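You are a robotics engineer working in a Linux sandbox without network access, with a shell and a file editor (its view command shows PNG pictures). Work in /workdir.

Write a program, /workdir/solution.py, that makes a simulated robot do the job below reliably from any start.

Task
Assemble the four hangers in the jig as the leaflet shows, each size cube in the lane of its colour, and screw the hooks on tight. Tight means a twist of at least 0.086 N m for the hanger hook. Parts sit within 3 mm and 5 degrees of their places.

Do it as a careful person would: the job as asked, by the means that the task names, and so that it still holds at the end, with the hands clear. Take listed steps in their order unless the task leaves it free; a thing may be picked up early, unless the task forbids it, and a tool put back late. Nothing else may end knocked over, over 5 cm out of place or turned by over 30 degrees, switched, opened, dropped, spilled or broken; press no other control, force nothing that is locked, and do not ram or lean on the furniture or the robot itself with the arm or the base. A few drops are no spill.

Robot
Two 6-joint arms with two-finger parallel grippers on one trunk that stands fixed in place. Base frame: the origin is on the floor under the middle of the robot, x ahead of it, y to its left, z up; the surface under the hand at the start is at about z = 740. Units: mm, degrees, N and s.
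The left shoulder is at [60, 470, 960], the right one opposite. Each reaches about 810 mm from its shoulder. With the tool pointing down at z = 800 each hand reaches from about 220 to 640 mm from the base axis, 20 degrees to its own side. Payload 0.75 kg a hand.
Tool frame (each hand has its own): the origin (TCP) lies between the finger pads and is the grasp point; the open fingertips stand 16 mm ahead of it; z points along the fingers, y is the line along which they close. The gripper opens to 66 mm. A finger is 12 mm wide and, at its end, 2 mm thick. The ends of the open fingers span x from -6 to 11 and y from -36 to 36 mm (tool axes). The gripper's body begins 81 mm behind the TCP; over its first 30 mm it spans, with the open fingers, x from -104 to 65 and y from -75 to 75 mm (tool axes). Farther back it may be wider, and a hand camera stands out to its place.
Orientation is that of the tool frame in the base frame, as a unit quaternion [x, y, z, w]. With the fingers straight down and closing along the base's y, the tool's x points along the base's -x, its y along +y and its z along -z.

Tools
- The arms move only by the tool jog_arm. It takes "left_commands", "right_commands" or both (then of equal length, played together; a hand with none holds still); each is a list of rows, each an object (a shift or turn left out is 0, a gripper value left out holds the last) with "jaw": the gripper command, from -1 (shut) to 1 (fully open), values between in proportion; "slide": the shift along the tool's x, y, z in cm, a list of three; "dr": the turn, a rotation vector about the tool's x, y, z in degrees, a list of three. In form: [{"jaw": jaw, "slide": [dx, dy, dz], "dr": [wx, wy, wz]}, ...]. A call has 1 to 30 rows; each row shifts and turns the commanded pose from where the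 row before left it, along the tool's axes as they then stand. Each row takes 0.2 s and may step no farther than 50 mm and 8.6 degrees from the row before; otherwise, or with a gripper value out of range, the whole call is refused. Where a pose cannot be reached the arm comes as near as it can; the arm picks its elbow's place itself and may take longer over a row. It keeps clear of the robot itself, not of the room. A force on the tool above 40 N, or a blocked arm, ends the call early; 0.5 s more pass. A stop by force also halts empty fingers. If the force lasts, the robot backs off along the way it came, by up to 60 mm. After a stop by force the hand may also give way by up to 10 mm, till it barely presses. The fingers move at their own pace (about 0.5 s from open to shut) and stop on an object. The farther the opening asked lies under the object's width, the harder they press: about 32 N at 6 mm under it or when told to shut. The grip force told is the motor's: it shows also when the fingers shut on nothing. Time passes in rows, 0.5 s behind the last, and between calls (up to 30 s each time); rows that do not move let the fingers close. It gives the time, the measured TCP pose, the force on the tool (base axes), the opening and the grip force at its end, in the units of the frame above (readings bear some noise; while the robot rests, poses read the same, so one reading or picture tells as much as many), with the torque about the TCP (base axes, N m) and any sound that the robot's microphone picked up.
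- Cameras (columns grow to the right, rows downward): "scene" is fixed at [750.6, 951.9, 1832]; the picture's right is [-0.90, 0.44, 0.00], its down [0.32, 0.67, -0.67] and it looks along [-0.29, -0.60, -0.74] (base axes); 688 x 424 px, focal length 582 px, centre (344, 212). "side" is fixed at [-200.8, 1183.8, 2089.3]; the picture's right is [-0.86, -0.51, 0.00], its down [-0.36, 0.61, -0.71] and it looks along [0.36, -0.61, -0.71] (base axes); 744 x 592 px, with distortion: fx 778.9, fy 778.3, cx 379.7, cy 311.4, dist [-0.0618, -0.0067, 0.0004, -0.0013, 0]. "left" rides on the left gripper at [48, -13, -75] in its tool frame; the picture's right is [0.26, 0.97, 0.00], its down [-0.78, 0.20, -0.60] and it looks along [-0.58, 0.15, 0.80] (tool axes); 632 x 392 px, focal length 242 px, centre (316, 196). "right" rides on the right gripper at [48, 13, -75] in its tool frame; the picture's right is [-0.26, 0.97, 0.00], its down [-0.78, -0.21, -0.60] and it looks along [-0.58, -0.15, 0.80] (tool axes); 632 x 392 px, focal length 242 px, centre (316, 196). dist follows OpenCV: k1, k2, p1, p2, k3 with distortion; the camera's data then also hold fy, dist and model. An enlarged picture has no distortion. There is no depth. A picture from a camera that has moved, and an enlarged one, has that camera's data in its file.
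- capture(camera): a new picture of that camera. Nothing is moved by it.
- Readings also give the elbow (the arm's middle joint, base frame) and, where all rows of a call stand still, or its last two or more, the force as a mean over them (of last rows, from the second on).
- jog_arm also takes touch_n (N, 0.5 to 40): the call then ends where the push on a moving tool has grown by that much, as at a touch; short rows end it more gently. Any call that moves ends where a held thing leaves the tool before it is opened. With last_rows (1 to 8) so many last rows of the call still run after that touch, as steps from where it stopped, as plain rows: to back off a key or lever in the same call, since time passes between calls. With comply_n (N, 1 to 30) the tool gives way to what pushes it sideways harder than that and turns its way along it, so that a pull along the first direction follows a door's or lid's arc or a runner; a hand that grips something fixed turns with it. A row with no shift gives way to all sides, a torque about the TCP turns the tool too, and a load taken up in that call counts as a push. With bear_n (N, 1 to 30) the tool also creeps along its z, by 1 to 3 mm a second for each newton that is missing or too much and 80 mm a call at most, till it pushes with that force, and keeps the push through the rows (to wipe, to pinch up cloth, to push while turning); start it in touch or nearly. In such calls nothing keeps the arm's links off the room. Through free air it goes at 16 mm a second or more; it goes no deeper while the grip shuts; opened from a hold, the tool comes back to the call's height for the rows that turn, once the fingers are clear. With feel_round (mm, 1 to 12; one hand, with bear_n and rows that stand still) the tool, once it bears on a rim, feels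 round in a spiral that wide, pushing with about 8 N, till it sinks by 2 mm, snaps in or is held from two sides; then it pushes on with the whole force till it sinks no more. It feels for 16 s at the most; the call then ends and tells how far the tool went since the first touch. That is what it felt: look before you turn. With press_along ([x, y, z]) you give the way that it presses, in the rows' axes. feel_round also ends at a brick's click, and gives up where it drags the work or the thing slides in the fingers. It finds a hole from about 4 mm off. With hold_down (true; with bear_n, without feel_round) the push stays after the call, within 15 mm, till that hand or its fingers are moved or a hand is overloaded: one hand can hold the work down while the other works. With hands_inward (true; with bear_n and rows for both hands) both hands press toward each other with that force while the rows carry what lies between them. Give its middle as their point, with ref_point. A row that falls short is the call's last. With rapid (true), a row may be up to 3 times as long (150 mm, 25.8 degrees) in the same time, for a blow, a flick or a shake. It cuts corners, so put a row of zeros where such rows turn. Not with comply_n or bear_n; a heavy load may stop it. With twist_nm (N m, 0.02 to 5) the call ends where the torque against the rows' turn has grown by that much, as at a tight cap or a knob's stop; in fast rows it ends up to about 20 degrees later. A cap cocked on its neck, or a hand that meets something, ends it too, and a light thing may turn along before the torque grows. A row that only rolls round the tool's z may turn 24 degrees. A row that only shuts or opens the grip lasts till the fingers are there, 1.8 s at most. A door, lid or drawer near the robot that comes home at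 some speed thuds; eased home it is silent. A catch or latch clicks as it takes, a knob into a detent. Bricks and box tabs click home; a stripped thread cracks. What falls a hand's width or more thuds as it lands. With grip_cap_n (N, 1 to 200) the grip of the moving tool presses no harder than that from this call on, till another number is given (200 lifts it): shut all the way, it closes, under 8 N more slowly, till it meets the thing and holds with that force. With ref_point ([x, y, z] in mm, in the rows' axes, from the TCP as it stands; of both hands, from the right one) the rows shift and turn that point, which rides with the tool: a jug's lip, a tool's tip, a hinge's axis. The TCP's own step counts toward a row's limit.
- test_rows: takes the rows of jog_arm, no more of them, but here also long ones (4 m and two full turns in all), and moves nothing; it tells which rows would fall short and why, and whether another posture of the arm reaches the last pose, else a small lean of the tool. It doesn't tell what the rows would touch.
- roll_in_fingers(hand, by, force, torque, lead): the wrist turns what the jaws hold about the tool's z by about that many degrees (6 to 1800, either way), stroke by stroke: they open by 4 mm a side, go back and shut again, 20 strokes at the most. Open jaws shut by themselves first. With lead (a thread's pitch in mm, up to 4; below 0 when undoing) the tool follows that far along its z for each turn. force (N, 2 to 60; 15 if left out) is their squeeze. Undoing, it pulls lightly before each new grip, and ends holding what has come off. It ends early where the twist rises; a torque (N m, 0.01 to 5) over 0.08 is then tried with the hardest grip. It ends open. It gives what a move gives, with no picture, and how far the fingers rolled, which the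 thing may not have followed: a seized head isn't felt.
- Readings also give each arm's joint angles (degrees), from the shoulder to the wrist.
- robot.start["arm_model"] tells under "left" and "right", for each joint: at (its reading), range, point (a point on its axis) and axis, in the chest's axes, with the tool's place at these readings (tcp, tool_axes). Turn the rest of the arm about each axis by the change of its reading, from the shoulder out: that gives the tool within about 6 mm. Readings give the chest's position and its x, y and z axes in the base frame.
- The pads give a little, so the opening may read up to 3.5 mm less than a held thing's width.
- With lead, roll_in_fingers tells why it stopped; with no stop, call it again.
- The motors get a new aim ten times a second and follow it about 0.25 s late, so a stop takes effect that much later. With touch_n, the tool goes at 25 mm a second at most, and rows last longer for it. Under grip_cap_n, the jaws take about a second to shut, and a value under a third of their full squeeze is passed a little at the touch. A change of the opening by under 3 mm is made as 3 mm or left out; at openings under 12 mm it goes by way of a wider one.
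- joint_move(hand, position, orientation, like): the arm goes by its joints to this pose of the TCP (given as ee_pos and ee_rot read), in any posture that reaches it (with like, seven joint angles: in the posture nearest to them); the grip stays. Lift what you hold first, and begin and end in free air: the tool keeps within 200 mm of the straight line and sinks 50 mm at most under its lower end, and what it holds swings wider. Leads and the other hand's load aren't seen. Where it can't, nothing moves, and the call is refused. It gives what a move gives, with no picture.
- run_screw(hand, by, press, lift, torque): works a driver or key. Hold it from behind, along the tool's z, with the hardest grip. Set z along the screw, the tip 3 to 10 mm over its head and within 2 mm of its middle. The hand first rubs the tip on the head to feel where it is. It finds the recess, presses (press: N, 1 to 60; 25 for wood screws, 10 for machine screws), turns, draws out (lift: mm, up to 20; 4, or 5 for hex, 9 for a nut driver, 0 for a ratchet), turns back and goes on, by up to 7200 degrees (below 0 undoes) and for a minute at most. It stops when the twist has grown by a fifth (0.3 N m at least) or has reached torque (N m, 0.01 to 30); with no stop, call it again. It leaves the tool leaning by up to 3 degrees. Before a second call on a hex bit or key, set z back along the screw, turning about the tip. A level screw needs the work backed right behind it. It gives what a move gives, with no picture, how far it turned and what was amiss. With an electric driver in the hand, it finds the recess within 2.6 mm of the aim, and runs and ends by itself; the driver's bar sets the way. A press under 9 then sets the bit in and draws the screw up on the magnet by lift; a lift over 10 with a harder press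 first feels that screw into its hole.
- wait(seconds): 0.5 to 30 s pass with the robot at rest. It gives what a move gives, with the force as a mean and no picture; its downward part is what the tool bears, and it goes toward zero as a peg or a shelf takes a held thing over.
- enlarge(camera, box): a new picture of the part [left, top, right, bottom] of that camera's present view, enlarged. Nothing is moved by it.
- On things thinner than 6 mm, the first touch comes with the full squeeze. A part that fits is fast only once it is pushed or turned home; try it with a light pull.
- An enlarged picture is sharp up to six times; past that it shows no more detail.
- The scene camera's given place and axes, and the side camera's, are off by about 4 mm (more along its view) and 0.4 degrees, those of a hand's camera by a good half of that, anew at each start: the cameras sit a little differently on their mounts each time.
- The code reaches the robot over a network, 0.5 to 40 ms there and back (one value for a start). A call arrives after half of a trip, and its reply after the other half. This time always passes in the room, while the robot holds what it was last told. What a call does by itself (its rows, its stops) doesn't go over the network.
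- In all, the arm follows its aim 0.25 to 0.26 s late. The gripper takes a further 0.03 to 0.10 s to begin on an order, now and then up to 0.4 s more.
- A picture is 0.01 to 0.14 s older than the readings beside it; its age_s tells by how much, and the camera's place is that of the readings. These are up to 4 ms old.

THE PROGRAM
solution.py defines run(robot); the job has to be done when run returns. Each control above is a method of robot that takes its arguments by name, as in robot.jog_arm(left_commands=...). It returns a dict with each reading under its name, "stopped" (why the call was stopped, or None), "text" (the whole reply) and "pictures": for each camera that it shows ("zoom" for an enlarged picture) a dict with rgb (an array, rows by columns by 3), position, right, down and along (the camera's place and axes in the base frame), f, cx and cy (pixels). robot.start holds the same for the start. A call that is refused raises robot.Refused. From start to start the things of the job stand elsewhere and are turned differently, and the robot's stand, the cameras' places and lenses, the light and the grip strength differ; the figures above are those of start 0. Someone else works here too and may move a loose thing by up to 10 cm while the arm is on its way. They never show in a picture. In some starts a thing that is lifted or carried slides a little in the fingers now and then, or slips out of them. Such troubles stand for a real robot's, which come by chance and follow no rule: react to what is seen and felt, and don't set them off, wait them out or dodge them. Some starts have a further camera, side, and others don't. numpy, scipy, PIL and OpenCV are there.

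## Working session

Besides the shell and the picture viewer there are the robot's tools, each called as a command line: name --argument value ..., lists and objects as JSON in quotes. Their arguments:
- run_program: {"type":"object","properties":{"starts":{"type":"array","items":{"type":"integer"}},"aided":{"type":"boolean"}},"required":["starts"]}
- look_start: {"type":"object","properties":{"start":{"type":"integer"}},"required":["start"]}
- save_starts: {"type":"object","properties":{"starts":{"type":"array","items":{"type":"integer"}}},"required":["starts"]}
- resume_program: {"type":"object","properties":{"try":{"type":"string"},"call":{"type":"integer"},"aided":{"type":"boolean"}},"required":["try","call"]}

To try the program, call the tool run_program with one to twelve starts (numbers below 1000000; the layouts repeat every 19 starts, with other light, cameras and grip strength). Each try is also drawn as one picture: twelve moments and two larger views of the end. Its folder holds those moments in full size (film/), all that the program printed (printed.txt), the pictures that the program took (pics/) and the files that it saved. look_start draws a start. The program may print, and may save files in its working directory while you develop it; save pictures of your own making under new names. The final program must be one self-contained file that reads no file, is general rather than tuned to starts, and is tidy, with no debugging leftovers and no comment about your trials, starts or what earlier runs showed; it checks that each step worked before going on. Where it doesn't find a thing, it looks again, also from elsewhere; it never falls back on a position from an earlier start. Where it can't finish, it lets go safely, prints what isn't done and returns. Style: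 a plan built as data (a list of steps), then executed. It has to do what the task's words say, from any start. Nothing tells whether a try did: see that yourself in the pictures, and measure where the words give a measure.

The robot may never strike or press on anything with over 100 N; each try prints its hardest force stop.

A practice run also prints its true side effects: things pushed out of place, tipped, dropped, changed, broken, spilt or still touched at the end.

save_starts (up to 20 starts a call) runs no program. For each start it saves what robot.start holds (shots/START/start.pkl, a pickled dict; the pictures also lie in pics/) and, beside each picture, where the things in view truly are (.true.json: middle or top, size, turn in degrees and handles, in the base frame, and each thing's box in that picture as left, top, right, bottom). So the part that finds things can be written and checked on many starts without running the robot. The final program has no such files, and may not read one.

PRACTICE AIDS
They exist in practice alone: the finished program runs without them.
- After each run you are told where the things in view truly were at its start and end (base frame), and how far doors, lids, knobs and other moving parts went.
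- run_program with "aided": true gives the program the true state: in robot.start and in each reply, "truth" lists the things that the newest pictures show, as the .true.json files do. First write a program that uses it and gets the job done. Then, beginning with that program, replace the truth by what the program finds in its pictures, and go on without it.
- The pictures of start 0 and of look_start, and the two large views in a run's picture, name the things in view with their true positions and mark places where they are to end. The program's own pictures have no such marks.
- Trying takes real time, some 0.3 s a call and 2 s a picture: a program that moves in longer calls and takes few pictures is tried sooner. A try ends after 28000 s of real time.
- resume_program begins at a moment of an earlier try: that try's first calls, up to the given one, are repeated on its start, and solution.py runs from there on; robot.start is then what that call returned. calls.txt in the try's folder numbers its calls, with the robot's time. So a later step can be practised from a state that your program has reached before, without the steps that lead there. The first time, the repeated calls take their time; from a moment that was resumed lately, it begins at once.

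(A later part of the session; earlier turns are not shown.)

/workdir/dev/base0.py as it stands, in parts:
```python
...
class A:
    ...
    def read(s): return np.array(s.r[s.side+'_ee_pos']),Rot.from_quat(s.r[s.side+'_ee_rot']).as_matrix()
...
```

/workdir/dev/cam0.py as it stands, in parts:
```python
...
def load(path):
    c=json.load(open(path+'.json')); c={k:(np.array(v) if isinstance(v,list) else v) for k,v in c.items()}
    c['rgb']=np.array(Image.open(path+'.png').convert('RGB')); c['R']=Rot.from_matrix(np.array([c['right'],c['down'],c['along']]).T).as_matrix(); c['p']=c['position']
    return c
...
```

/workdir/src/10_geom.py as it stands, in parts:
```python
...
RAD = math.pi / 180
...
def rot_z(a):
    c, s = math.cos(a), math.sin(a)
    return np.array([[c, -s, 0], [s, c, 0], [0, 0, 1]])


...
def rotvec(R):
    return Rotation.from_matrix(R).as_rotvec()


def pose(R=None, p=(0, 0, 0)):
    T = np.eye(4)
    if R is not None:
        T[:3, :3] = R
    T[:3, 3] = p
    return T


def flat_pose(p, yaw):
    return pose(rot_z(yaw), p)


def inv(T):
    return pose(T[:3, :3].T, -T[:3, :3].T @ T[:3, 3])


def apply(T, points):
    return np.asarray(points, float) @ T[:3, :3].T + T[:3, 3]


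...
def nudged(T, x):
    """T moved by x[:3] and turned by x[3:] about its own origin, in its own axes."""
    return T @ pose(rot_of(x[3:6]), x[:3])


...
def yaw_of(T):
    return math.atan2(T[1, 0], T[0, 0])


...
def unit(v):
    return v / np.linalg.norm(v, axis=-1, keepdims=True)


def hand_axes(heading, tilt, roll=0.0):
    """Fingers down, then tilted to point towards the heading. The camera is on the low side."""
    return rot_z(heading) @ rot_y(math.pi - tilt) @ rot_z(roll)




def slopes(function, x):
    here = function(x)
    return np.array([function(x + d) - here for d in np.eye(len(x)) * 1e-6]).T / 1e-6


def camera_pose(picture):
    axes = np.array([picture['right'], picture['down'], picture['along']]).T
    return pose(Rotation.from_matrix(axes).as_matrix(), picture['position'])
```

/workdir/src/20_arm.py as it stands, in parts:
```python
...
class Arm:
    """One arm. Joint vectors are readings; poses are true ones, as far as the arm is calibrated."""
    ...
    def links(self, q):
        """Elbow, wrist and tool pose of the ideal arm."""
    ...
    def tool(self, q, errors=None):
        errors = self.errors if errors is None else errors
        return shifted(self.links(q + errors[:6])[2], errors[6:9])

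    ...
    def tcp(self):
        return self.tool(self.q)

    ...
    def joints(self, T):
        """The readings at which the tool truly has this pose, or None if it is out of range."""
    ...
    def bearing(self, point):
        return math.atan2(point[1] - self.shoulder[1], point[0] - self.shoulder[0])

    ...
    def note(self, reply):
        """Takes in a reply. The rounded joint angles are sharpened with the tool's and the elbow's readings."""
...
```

View /tmp/m.png

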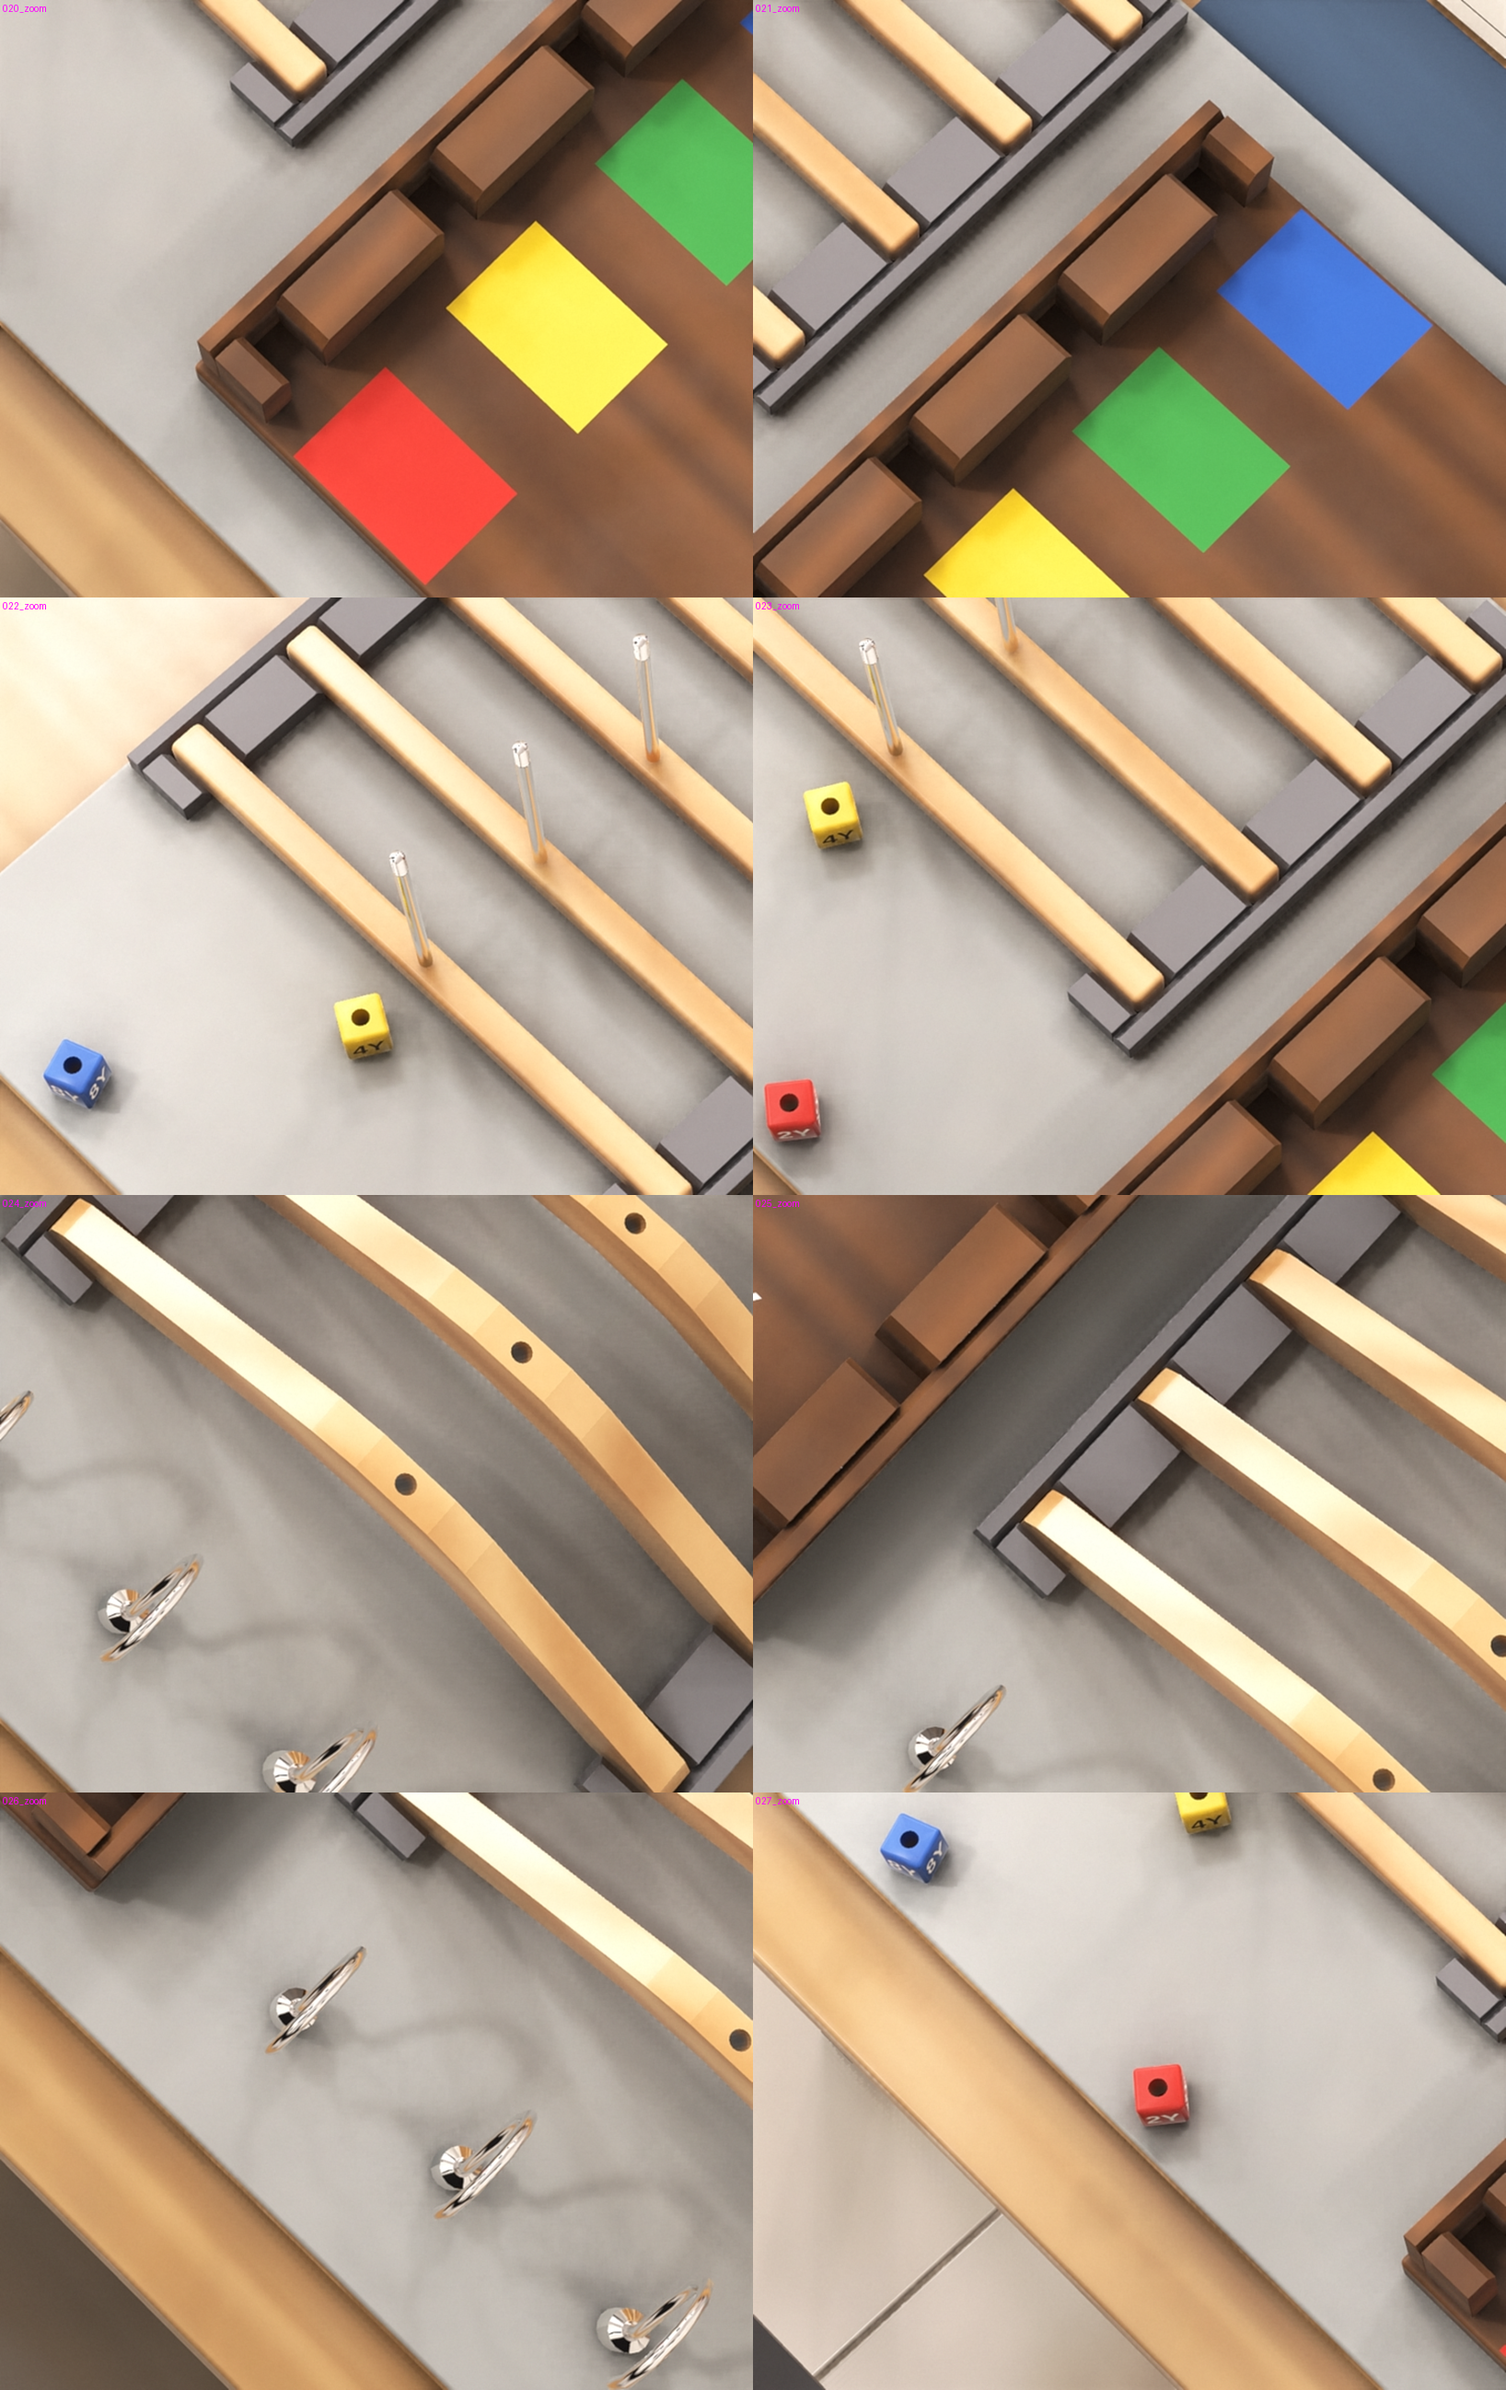

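```bash
cd /workdir; cat > src/15_shapes.py <<'E'


# ---------------------------------------------------------------- shapes

COLOURS = ('red', 'yellow', 'green', 'blue')
LANES = dict(zip(COLOURS, (-105.0, -35.0, 35.0, 105.0)))    # across the jig; its y runs along the lanes
LABELS = np.array([[-119.8, -59.25, 0], [-49.75, -59.6, 0], [20.35, -58.85, 0], [90.4, -58.75, 0]])
TABLE_Z, TRAY_Z, FLOOR_Z = 740.0, 752.0, 766.2
BLOCK_TOP = 24.0        # this and the next heights are above the jig's floor
BAR_TOP, YOKE_TOP, CUBE_TOP, STUD_TOP = 12.0, 70.0, 86.0, 94.0


@dataclass
class Piece:
    """A convex piece of a thing: the hull of its corners, padded by a radius."""
    corners: np.ndarray
    radius: float = 0.0
    paint: str = ''


def box(x, y, z, radius=0.0, paint=''):
    corners = np.array([[a, b, c] for a in x for b in y for c in z], float)
    return Piece(corners - radius * np.sign(corners - corners.mean(0)), radius, paint)


def rod(a, b, radius, paint='chrome'):
    return Piece(np.array([a, b], float), radius, paint)


def ring(radius, z, sides=16):
    a = np.arange(sides) * 2 * math.pi / sides
    return np.c_[radius * np.cos(a), radius * np.sin(a), np.full(sides, z)]


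def yoke_pieces():
    stations = np.array([[0, 34, 58], [10, 34, 58], [22, 32, 56.5], [35, 28, 53], [50, 22, 46.5], [74, 11, 35.7],
                         [98, 0, 24.8], [122, 0, 14], [125, 0, 10]])
    return [Piece(np.array([[x, side * s[0], z] for x in (-7, 7) for s in pair for z in s[1:]]), 0, 'wood')
            for side in (-1, 1) for pair in zip(stations, stations[1:])]


def hook_pieces():
    wire = [(0, 0, 20), (0, 0, 29)] + [(20 * math.cos(a), 0, 53 + 20 * math.sin(a)) for a in np.arange(-60, 200, 22) * RAD]
    return ([Piece(np.r_[ring(6.5, 0), ring(6.5, 15), ring(2.5, 20)], 0, 'chrome')]
            + [rod(a, b, 2) for a, b in zip(wire, wire[1:])])


def jig_pieces():
    gaps = [-124.5] + [x + d for x in LANES.values() for d in (-7.5, 7.5)] + [124.5]
    ends = [box(x, y, (0, BLOCK_TOP)) for side in (-1, 1)
            for x, y in [((-124.5, 124.5), (127 * side, 134 * side))]
            + [(pair, (104 * side, 126 * side)) for pair in zip(gaps[::2], gaps[1::2])]]
    return [box((-128, 128), (-135, 135), (TRAY_Z - FLOOR_Z, 0))] + ends


# A part's origin is on its axis, at its foot; a cube's is in its middle.
SHAPES = {
    'bar': [box((-7, 7), (y - 29, y + 29), (0, BAR_TOP), 2, 'wood') for y in np.linspace(-96, 96, 5)]
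           + [rod((0, 0, BAR_TOP), (0, 0, STUD_TOP - 2.5), 2.5)],
    'yoke': yoke_pieces(),
    'cube': [box((-8, 8), (-8, 8), (-8, 8), 1)],
    'hook': hook_pieces(),
    'jig': jig_pieces(),
}
PATCHES = [box((x - 21, x + 21), (30, 90), (0,), 0, colour) for colour, x in LANES.items()]


def grid(x, y, z, spacing):
    axes = [np.linspace(*span, 2 + int((span[1] - span[0]) / spacing)) for span in (x, y, z)]
    points = np.stack(np.meshgrid(*axes), -1).reshape(-1, 3)
    return points[((points == points.min(0)) | (points == points.max(0))).any(1)]


def hand_points(opening):
    """Points on the fingers and on the body of a hand, in the tool frame."""
    fingers = [(x, side * (opening / 2 + y), 16 - back) for side in (-1, 1)
               for back in (0, 4, 9, 15, 22, 30, 40, 52, 64, 76, 88)
               for x in np.linspace(max(-3 - 0.35 * back, -28), min(7.5 + 0.28 * back, 28), 3 + back // 12)
               for y in (0.1 * back, min(2 + 0.42 * back, 27))]
    return np.r_[fingers, HAND_BODY]


HAND_BODY = np.r_[grid((-24, 26), (-78, 78), (-114, -79), 17), grid((28, 67), (-25, 25), (-96, -72), 14),
                  grid((-106, -40), (-24, 24), (-135, -79), 24), grid((-38, 38), (-34, 34), (-235, -130), 26)]


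def part_points(kind):
    """Points on a part, in its own frame."""
    points = []
    for piece in SHAPES[kind]:
        low, high = piece.corners.min(0) - piece.radius, piece.corners.max(0) + piece.radius
        points.append(piece.corners if kind in ('yoke', 'hook') else grid(*zip(low, high), 16))
    return np.unique(np.concatenate(points), axis=0)


@dataclass(eq=False)
class Thing:
    kind: str
    pose: np.ndarray
    colour: str = ''
    pieces: list = None

    def __post_init__(self):
        self.pieces = self.pieces or SHAPES[self.kind]

    @property
    def place(self):
        return self.pose[:3, 3]


class Obstacles:
    """The boxes round the pieces of some things."""

    def __init__(self, things):
        found = [(thing.pose, piece.corners.min(0) - piece.radius, piece.corners.max(0) + piece.radius)
                 for thing in things for piece in thing.pieces]
        self.axes = np.array([T[:3, :3] for T, _, _ in found])
        self.middles = np.array([apply(T, (low + high) / 2) for T, low, high in found])
        self.halves = np.array([(high - low) / 2 for _, low, high in found])

    def local(self, points, chosen=slice(None)):
        return (points[None] - self.middles[chosen, None]) @ self.axes[chosen]

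    def clearance(self, points, enough=40.0):
        """The least distance of the points from the boxes; below zero if one is inside."""
        low, high = points.min(0) - enough, points.max(0) + enough
        spans = np.einsum('bij,bj->bi', abs(self.axes), self.halves)
        near = ((self.middles + spans > low) & (self.middles - spans < high)).all(1)
        if not near.any():
            return enough
        beyond = abs(self.local(points, near)) - self.halves[near, None]
        return min(enough, (np.linalg.norm(np.maximum(beyond, 0), axis=2) + np.minimum(beyond.max(2), 0)).min())

    def hide(self, eye, points):
        """Which of the points cannot be seen from the eye."""
        start = self.local(eye[None])
        way = self.local(points) - start + 1e-9
        a, b = (-self.halves[:, None] - start) / way, (self.halves[:, None] - start) / way
        enter, leave = np.minimum(a, b).max(2), np.maximum(a, b).min(2)
        return ((enter < leave) & (leave > 0) & (enter < 1 - 2 / np.linalg.norm(way, axis=2))).any(0)
E
cat > src/30_sight.py <<'E'


# ---------------------------------------------------------------- pictures

class View:
    """A picture with the true pose of its camera."""

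    def __init__(self, picture, T):
        self.rgb = np.asarray(picture['rgb'], np.float32)
        self.f, self.centre = picture['f'], np.array([picture['cx'], picture['cy']])
        self.size = np.array(self.rgb.shape[1::-1])
        self.pose = T
        self.masks = {}

    @property
    def eye(self):
        return self.pose[:3, 3]

    def depth(self, points):
        return (points - self.eye) @ self.pose[:3, 2]

    def project(self, points):
        seen = (points - self.eye) @ self.pose[:3, :3]
        return seen[..., :2] / np.maximum(seen[..., 2:], 1) * self.f + self.centre

    def shows(self, pixels, border=0):
        return ((pixels > border) & (pixels < self.size - 1 - border)).all(-1)

    def hit(self, pixels, z):
        """Where the pixels' rays meet the level plane at height z."""
        flat = (np.asarray(pixels, float) - self.centre) / self.f
        rays = np.concatenate([flat, np.ones_like(flat[..., :1])], -1) @ self.pose[:3, :3].T
        return self.eye + rays * ((z - self.eye[2]) / np.minimum(rays[..., 2:], -1e-3))

    def mask(self, paint):
        if paint not in self.masks:
            self.masks[paint] = painted(cv2.GaussianBlur(self.rgb, (0, 0), 0.7), paint).astype(np.float32)
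        return self.masks[paint]


def painted(rgb, paint):
    r, g, b = np.moveaxis(rgb + 4, -1, 0)
    if paint == 'red':
        return (r > 2.5 * g) & (r > 2.5 * b) & (r > 60)
    if paint == 'yellow':
        return (g > 2.1 * b) & (g > 0.7 * r) & (r > 0.9 * g) & (r > 80)
    if paint == 'green':
        return (g > 1.35 * r) & (g > 1.3 * b) & (g > 40)
    if paint == 'blue':
        return (b > 1.8 * r) & (b > 1.35 * g) & (b > 55)
    return (r > 1.15 * b) & (g > 0.68 * r) & (r > 110)


def sample(image, pixels):
    pixels = pixels.astype(np.float32) - PIX
    return cv2.remap(image, pixels[..., 0], pixels[..., 1], cv2.INTER_LINEAR)


PIX = 0.0


def outline(view, pieces, T, spacing=4):
    """Points on the outline of the pieces (in their frame), its outward normals in the picture, and their pieces."""
    eye = apply(inv(T), view.eye)
    points, normals, owners, hulls = [], [], [], []
    for index, piece in enumerate(pieces):
        world = apply(T, piece.corners)
        if view.depth(world).min() < 15:
            continue
        pixels = view.project(world)
        order = cv2.convexHull(pixels.astype(np.float32), returnPoints=False)[:, 0]
        if len(order) < 2:
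            continue
        a, b = piece.corners[order], piece.corners[np.roll(order, -1)]
        along = pixels[np.roll(order, -1)] - pixels[order]
        outward = unit(np.cross(b - eye, a - eye))
        hulls.append((index, outward, piece.radius))
        for k, length in enumerate(np.linalg.norm(along, axis=1)):
            count = min(int(length / spacing + 0.5), 30)
            share = (np.arange(count)[:, None] + 0.5) / max(count, 1)
            points.append(a[k] + share * (b[k] - a[k]) + piece.radius * outward[k])
            normals.append(np.tile([along[k, 1] / length, -along[k, 0] / length], (count, 1)))
            owners.append(np.full(count, index))
    if not points:
        return np.zeros((0, 3)), np.zeros((0, 2)), np.zeros(0, int)
    points, normals, owners = np.concatenate(points), np.concatenate(normals), np.concatenate(owners)
    free = view.shows(view.project(apply(T, points)), 4)
    probes = apply(inv(T), view.eye + np.c_[(view.project(apply(T, points)) + 1.5 * normals - view.centre) / view.f,
                                            np.ones(len(points))] @ view.pose[:3, :3].T
                   * view.depth(apply(T, points))[:, None]) - eye
    for index, outward, radius in hulls:
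        if len(outward) > 2:
            free &= (owners == index) | ((probes @ outward.T).max(1) > radius)
    return points[free], normals[free], owners[free]


def edges(view, pieces, T, reach, screens=None):
    """Seeks the outline within reach (mm) of where it should be: its points, their pixels, normals, share found."""
    points, normals, owners = outline(view, pieces, T)
    paints = np.array([piece.paint for piece in pieces])[owners]
    wanted = paints != 'chrome'
    if screens is not None and len(points):
        wanted &= ~screens.hide(view.eye, apply(T, points))
    points, normals, paints = points[wanted], normals[wanted], paints[wanted]
    if not len(points):
        return points, normals, normals, 0
    world = apply(T, points)
    pixels = view.project(world)
    limit = np.maximum(reach * view.f / view.depth(world), 2.5)
    steps = np.arange(-math.ceil(min(limit.max(), 90)) - 4, math.ceil(min(limit.max(), 90)) + 4.1)
    lines = pixels[:, None] + steps[:, None] * normals[:, None]
    inside = np.zeros(lines.shape[:2], np.float32)
    for paint in set(paints):
        inside[paints == paint] = sample(view.mask(paint), lines[paints == paint])
    drop = cv2.filter2D(inside, -1, np.array([[1, 1, 1, 1, 0, -1, -1, -1, -1]], np.float32) / 4)
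    score = np.where(abs(steps) <= limit[:, None], drop - 0.25 * abs(steps) / limit[:, None], -1)
    best = score.argmax(1)
    pixels = pixels + steps[best, None] * normals
    fine = np.arange(-4, 4.1, 0.5)
    profile = sample(view.rgb, pixels[:, None] + fine[:, None] * normals[:, None])
    within, without = profile[:, :3].mean(1), profile[:, -3:].mean(1)
    contrast = within - without
    share = ((profile - without[:, None]) * contrast[:, None]).sum(2) / ((contrast ** 2).sum(1)[:, None] + 1)
    pixels = pixels + (share.clip(0, 1).sum(1) * 0.5 - 4.25)[:, None] * normals
    good = ((drop[np.arange(len(best)), best] > 0.6) & view.shows(pixels, 5) & (np.linalg.norm(contrast, axis=1) > 20)
            & ~finger_like(without))
    return points[good], pixels[good], normals[good], len(points)


def finger_like(rgb):
    return (rgb.max(-1) < 62) & (rgb.max(-1) - rgb.min(-1) < 0.3 * rgb.max(-1) + 3)


@dataclass
class Fit:
    pose: np.ndarray
    weight: np.ndarray      # the inverse covariance of a nudge of the pose, from the pictures alone
    agreeing: int
    sought: int


def track(views, pieces, T, spread, reaches, screens=None, marks=None):
    """Fits a pose to the outline in the views. The spread (mm and degrees, own axes) tells how far off T may be."""
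    prior = np.diag(1 / (np.array(spread) * [1, 1, 1, RAD, RAD, RAD]) ** 2)
    x = np.zeros(6)
    for reach in reaches:
        found = [(view, *edges(view, pieces, nudged(T, x), reach, screens)) for view in views]
        if marks and reach < 3:
            found += [(view, *marks(view, nudged(T, x))) for view in views]
        if sum(len(entry[1]) for entry in found) < 6:
            return Fit(T, np.zeros((6, 6)), 0, max(1, sum(entry[4] for entry in found)))

        def misses(y):
            return np.concatenate([((view.project(apply(nudged(T, y), points)) - pixels) * normals).sum(1)
                                   for view, points, pixels, normals, _ in found])

        per_mm = np.concatenate([entry[0].f / entry[0].depth(apply(T, entry[1])) for entry in found])
        scale = np.maximum(0.2 * reach * per_mm, 0.5)
        for _ in range(4):
            miss, J = misses(x), slopes(misses, x)
            trust = 1 / (scale ** 2 + miss ** 2) / 4
            weight = J.T @ (J * trust[:, None])
            x = x - np.linalg.solve(weight + prior, J.T @ (trust * miss) + prior @ x)
    return Fit(nudged(T, x), weight, int((abs(misses(x)) < 2.5 * scale).sum()), sum(entry[4] for entry in found))


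def blobs(view, paint, z):
    """Middle and area, on the level plane at z, of each whole blob of a paint."""
    contours = cv2.findContours(view.mask(paint).astype(np.uint8), cv2.RETR_EXTERNAL, cv2.CHAIN_APPROX_NONE)[0]
    found = []
    for contour in contours:
        if len(contour) >= 8 and view.shows(contour[:, 0], 1).all():
            moments = cv2.moments(view.hit(cv2.convexHull(contour)[:, 0], z)[:, :2].astype(np.float32))
            if moments['m00'] > 1:
                found.append((np.array([moments['m10'] / moments['m00'], moments['m01'] / moments['m00'], z]),
                              moments['m00']))
    return found


def label_marks(view, T):
    """The middles of the jig's white labels, in the form that edges gives."""
    points, pixels = [], []
    for label in LABELS:
        middle = label
        for half in ((12, 16), (8.5, 13), (8.5, 13)):
            spots = middle + np.stack(np.meshgrid(*[np.arange(-h, h + 0.1, 0.4) for h in half], [0]), -1)[:, :, 0]
            at = view.project(apply(T, spots))
            rgb = sample(view.rgb, at)
            white = np.maximum(rgb[..., 2] - 1.15 * np.percentile(rgb[..., 2], 45) - 3, 0) * (spots[..., 0] > -127.5)
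            middle = (spots * white[..., None]).sum((0, 1)) / white.sum() if white.sum() > 1 else middle
        extent = np.sqrt(((spots - middle) ** 2 * white[..., None]).sum((0, 1)) / max(white.sum(), 1))
        if (view.shows(at, 1).all() and 2.8 < extent[0] < 4.3 and 4.6 < extent[1] < 6.2
                and (rgb[..., 0] < 0.55 * np.median(rgb[..., 0])).mean() < 0.003):
            points += [label] * 16
            pixels += [view.project(apply(T, middle))] * 16
    return np.reshape(points, (-1, 3)), np.reshape(pixels, (-1, 2)), np.tile(np.eye(2), (len(points) // 2, 1)), len(points)


def spot_jig(view):
    """The jig's rough pose, from its row of colour patches; None if fewer than three show."""
    spots = [(LANES[colour], middle) for colour in COLOURS for middle, area in blobs(view, colour, FLOOR_Z)
             if 1200 < area < 4500]
    best = []
    for lane_a, a in spots:
        for lane_b, b in spots:
            if lane_b > lane_a and 0.8 < np.linalg.norm(b - a) / (lane_b - lane_a) < 1.25:
                row = [(lane, p) for lane, p in spots
                       if np.linalg.norm(a + (b - a) * (lane - lane_a) / (lane_b - lane_a) - p) < 15]
                best = max(best, row, key=len)
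    if len(best) < 3:
        return None
    across = best[-1][1] - best[0][1]
    R = rot_z(math.atan2(across[1], across[0]))
    return pose(R, np.mean([p - R @ (lane, 60, 0) for lane, p in best], axis=0))


def measure_empty_jig(view):
    """The pose of the empty jig in a view whose own pose may be some degrees off."""
    rough = spot_jig(view)
    if rough is None:
        return None
    fit = track([view], PATCHES, rough, (20, 20, 20, 5, 5, 5), (14, 8, 4), Obstacles([Thing('jig', rough)]))
    fit = track([view], PATCHES, fit.pose, (20, 20, 20, 5, 5, 5), (4, 2, 1, 1), Obstacles([Thing('jig', fit.pose)]),
                label_marks)
    return fit if fit.agreeing > max(60, 0.5 * fit.sought) else None
E
python3 - <<'E'
import pickle
L=pickle.load(open('/workdir/runs/004_start17/log.pkl','rb'))
print(type(L),len(L),[type(x) for x in L[0]] if isinstance(L[0],(tuple,list)) else L[0].keys())
for x in L[0]:
    if isinstance(x,dict): print(x.keys())
    else: print(x)
E
```

```text
<class 'list'> 205 dict_keys(['side', 'tag', 'cp', 'cR', 'r'])
side
tag
cp
cR
r
```

```bash
cd /workdir; python3 - <<'E'
import pickle
L=pickle.load(open('/workdir/runs/004_start17/log.pkl','rb'))
import collections
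print(collections.Counter((l['side'],str(l['tag'])[:4]) for l in L))
for l in L[:6]: print(l['side'],l['tag'],list(l.keys()),list(l['r'].keys())[:4])
E
ls runs/004_start17/pics | grep png | tr '\n' ' '; head -12 runs/004_start17/calls.txt
```

```text
Counter({('left', 'step'): 84, ('left', 'cal0'): 28, ('right', 'cal0'): 28, ('left', 'cal'): 26, ('right', 'cal'): 26, ('left', 'sync'): 4, ('left', 'zero'): 3, ('right', 'sync'): 3, ('right', 'park'): 2, ('left', 'park'): 1})
left park ['side', 'tag', 'cp', 'cR', 'r'] ['stopped', 'text', 't', 'left_ee_pos']
right park ['side', 'tag', 'cp', 'cR', 'r'] ['stopped', 'text', 't', 'left_ee_pos']
right park ['side', 'tag', 'cp', 'cR', 'r'] ['stopped', 'text', 't', 'left_ee_pos']
left sync ['side', 'tag', 'cp', 'cR', 'r'] ['stopped', 'text', 't', 'left_ee_pos']
left zero ['side', 'tag', 'cp', 'cR', 'r'] ['stopped', 'text', 't', 'left_ee_pos']
left zero ['side', 'tag', 'cp', 'cR', 'r'] ['stopped', 'text', 't', 'left_ee_pos']
000_left.png 000_right.png 000_scene.png 000_side.png 107_left.png 111_left.png 114_left.png 118_left.png 122_left.png 125_left.png 129_left.png 132_left.png 136_left.png 139_left.png 143_left.png 146_left.png 150_left.png 153_left.png 157_left.png 160_left.png 164_left.png 167_left.png 170_left.png 174_left.png 177_left.png 180_left.png 184_left.png 187_left.png 190_left.png 194_left.png 197_left.png 200_left.png 205_right.png 208_right.png 211_right.png 215_right.png 218_right.png 221_right.png 225_right.png 228_right.png 231_right.png 235_right.png 238_right.png 241_right.png 245_right.png 248_right.png 251_right.png 254_right.png 258_right.png 261_right.png 264_right.png 267_right.png 271_right.png 274_right.png 277_right.png 280_right.png 284_right.png 287_right.png 290_right.png 293_right.png 1 2.2 s jog_arm
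2 4.7 s jog_arm
3 6.4 s jog_arm
4 8.4 s joint_move
5 8.4 s test_rows
6 9.1 s jog_arm
7 9.8 s jog_arm
8 10.6 s jog_arm
9 11.3 s jog_arm
10 12.0 s jog_arm
11 12.7 s jog_arm
12 13.4 s jog_arm
```

```bash
cd /workdir; cat > src/40_calib.py <<'E'


# ---------------------------------------------------------------- calibration

ERROR_SPREAD = np.r_[np.full(6, 3 * RAD), 2, 2, 10, np.full(3, 2.5), np.full(3, 0.25 * RAD)]


@dataclass
class Sighting:
    """Where the jig stood before a hand's camera at some joint readings."""
    arm: Arm
    q: np.ndarray
    mount: np.ndarray
    jig: np.ndarray
    whitening: np.ndarray

    def misfit(self, errors, jig):
        miss = inv(self.arm.tool(self.q, errors) @ nudged(self.mount, errors[9:]) @ self.jig) @ jig
        return self.whitening @ np.r_[miss[:3, 3], rotvec(miss[:3, :3])]


def sighting(arm, view, fit):
    floor = np.diag(np.r_[np.full(3, 0.3), np.full(3, 0.04 * RAD)] ** 2)
    whitening = np.linalg.cholesky(np.linalg.inv(np.linalg.inv(fit.weight) + floor)).T
    return Sighting(arm, arm.q.copy(), view.mount, inv(view.pose) @ fit.pose, whitening)


def adjust(arm, sightings, jig):
    """Fits the arm's errors and the jig's place to the sightings. Gives the jig's pose and each sighting's misfit."""
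    def unpack(x):
        return x[:15] * ERROR_SPREAD, flat_pose((x[15], x[16], FLOOR_Z), x[17] * RAD)

    def misfit(x):
        return np.concatenate([s.misfit(*unpack(x)) for s in sightings] + [x[:15]])

    start = np.r_[arm.errors / ERROR_SPREAD, jig[:2, 3], yaw_of(jig) / RAD]
    result = least_squares(misfit, start, loss='soft_l1', f_scale=2.5)
    arm.errors, jig = unpack(result.x)
    return jig, np.linalg.norm(result.fun[:-15].reshape(-1, 6), axis=1)
E
cat > dev/lib.py <<'E'
import glob,pickle,json,sys,time,os
from PIL import Image
for _f in sorted(glob.glob('/workdir/src/*.py')): exec(compile(open(_f).read(),_f,'exec'))
np.set_printoptions(precision=2,suppress=True,linewidth=180)
def loadpic(p):
    c=json.load(open(p[:-4]+'.json'));c['rgb']=np.array(Image.open(p).convert('RGB'));return c
def overlay(view,items,scale=1,gamma=1):
    im=cv2.resize((255*(view.rgb[...,::-1]/255)**gamma).astype(np.uint8),None,fx=scale,fy=scale,interpolation=cv2.INTER_CUBIC)
    for it in items:
        pieces,T=it[:2];col=it[2] if len(it)>2 else (255,0,255)
        P,n,o=outline(view,pieces,T,5/scale)
        for p in view.project(apply(T,P)): cv2.circle(im,tuple(np.round((p+.5)*scale-.5).astype(int)),0 if scale<2 else 1,col,-1)
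    return im
def sheet(ims,out,cols=3):
    ims=list(ims);h=max(i.shape[0] for i in ims);w=max(i.shape[1] for i in ims)
    S=np.zeros((h*((len(ims)+cols-1)//cols),w*cols,3),np.uint8)
    for k,i in enumerate(ims): S[k//cols*h:k//cols*h+i.shape[0],k%cols*w:k%cols*w+i.shape[1]]=i
    cv2.imwrite(out,S)
E
cat > /tmp/c1.py <<'E'
exec(open('/workdir/dev/lib.py').read())
class Rb: start=pickle.load(open('shots/17/start.pkl','rb'))
L=pickle.load(open('runs/004_start17/log.pkl','rb'))
for side in('left','right'):
  for PIX in (0.,.5):
    A=Arm(Rb,side);R=[l['r'] for l in L if l['side']==side and l['tag']=='cal0'];S=[]
    t=time.time()
    for r,f in zip(R,sorted(glob.glob(f'runs/004_start17/pics/[12]*_{side}.png'))):
        p=loadpic(f);p['cx']-=0;A.note(r);m=inv(A.links(A.q)[2])@camera_pose(p);v=View(p,A.tcp@m);v.mount=m
        fit=measure_empty_jig(v)
        if fit is None: print('none',f[-14:],spot_jig(v) is not None);continue
        S.append(sighting(A,v,fit));J=fit.pose
    print(len(S),time.time()-t)
    J,res=adjust(A,S,J);print(side,PIX,A.errors[:6]/RAD,A.errors[6:12],A.errors[12:]/RAD,J[:3,3],yaw_of(J)/RAD,'\n',res,np.sqrt((res**2).mean()))
    full=A.errors.copy();Jf=J
    rng=np.random.default_rng(0);E=[]
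    tg=[pose(hand_axes(A.bearing((x,-20)),t*RAD),(x,-20,860)) for x,t in((360,0),(430,10),(500,25),(570,38))]
    qs=[A.joints(T) for T in tg]
    for k in range(8):
        sub=[S[i] for i in rng.choice(len(S),8,replace=False)];J,_=adjust(A,sub,Jf)
        E.append([np.r_[(inv(J)@A.tool(q))[:3,3]-(inv(Jf)@T)[:3,3],rotvec((inv(J)@A.tool(q))[:3,:3]@(inv(Jf)@T)[:3,:3].T)/RAD] for q,T in zip(qs,tg) if q is not None])
    print('  sub8',np.sqrt((np.array(E)**2).mean((0,1))))
E
python3 /tmp/c1.py
```

```text
none s/111_left.png False
none s/122_left.png True
none s/139_left.png False
none s/143_left.png False
none s/160_left.png False
none s/164_left.png False
none s/187_left.png False
none s/200_left.png False
20 2.958036422729492
left 0.0 [ 0.    0.22 -0.22 -1.31  1.46 -0.6 ] [ 0.   -0.   -0.31  1.56 -0.14 -0.92] [-0.25 -0.11 -0.09] [464.6  -17.13 766.2 ] 0.29901421557081154 
 [0.9  2.   1.58 1.3  1.65 1.75 1.11 1.44 1.41 2.86 1.69 1.55 1.06 1.18 0.67 0.81 1.6  1.54 1.19 1.14] 1.4958990914299721
  sub8 [0.21 0.17 0.6  0.04 0.03 0.02]
none s/111_left.png False
none s/122_left.png True
none s/139_left.png False
none s/143_left.png False
none s/160_left.png False
none s/164_left.png False
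none s/187_left.png False
none s/200_left.png False
20 1.684633493423462
left 0.5 [ 0.    0.2  -0.2  -1.3   1.46 -0.61] [ 0.   -0.   -0.31  1.12 -0.36 -0.59] [-0.17 -0.14 -0.11] [464.53 -17.09 766.2 ] 0.3236492108957342 
 [0.71 1.87 1.56 1.19 1.65 1.55 0.97 1.15 1.46 2.66 1.53 1.45 1.09 1.04 0.65 0.77 1.57 1.47 1.13 1.28] 1.4099543514875283
  sub8 [0.21 0.18 0.59 0.04 0.03 0.01]
none /218_right.png True
none /261_right.png False
none /264_right.png True
none /293_right.png False
24 1.9604222774505615
right 0.0 [-0.    0.12 -0.06 -3.91  0.04  1.02] [-0.    0.   -2.11  2.39  0.34 -1.25] [-0.04 -0.03 -0.03] [472.93 -30.86 766.2 ] -1.174500310502347 
 [1.38 1.96 2.18 2.03 3.06 2.01 1.49 2.24 2.28 0.85 2.19 1.47 1.63 1.48 2.26 1.9  2.67 2.18 2.45 1.58 1.61 1.09 3.05 1.76] 2.023626323515921
  sub8 [0.21 0.28 0.78 0.04 0.06 0.03]
none /261_right.png False
none /264_right.png True
none /293_right.png False
25 1.9469971656799316
right 0.5 [ 0.    0.13 -0.04 -3.91  0.04  1.09] [ 0.   -0.   -1.73  2.19  0.09 -1.03] [ 0.03 -0.08 -0.07] [472.87 -30.94 766.2 ] -1.205954197133877 
 [1.45 1.86 1.92 2.23 1.58 2.88 1.72 1.15 2.12 1.77 0.86 1.99 1.4  1.63 1.49 2.28 2.09 2.39 2.05 2.51 1.52 1.35 0.93 2.82 1.47] 1.890392983851687
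  sub8 [0.25 0.21 0.46 0.04 0.07 0.02]
```

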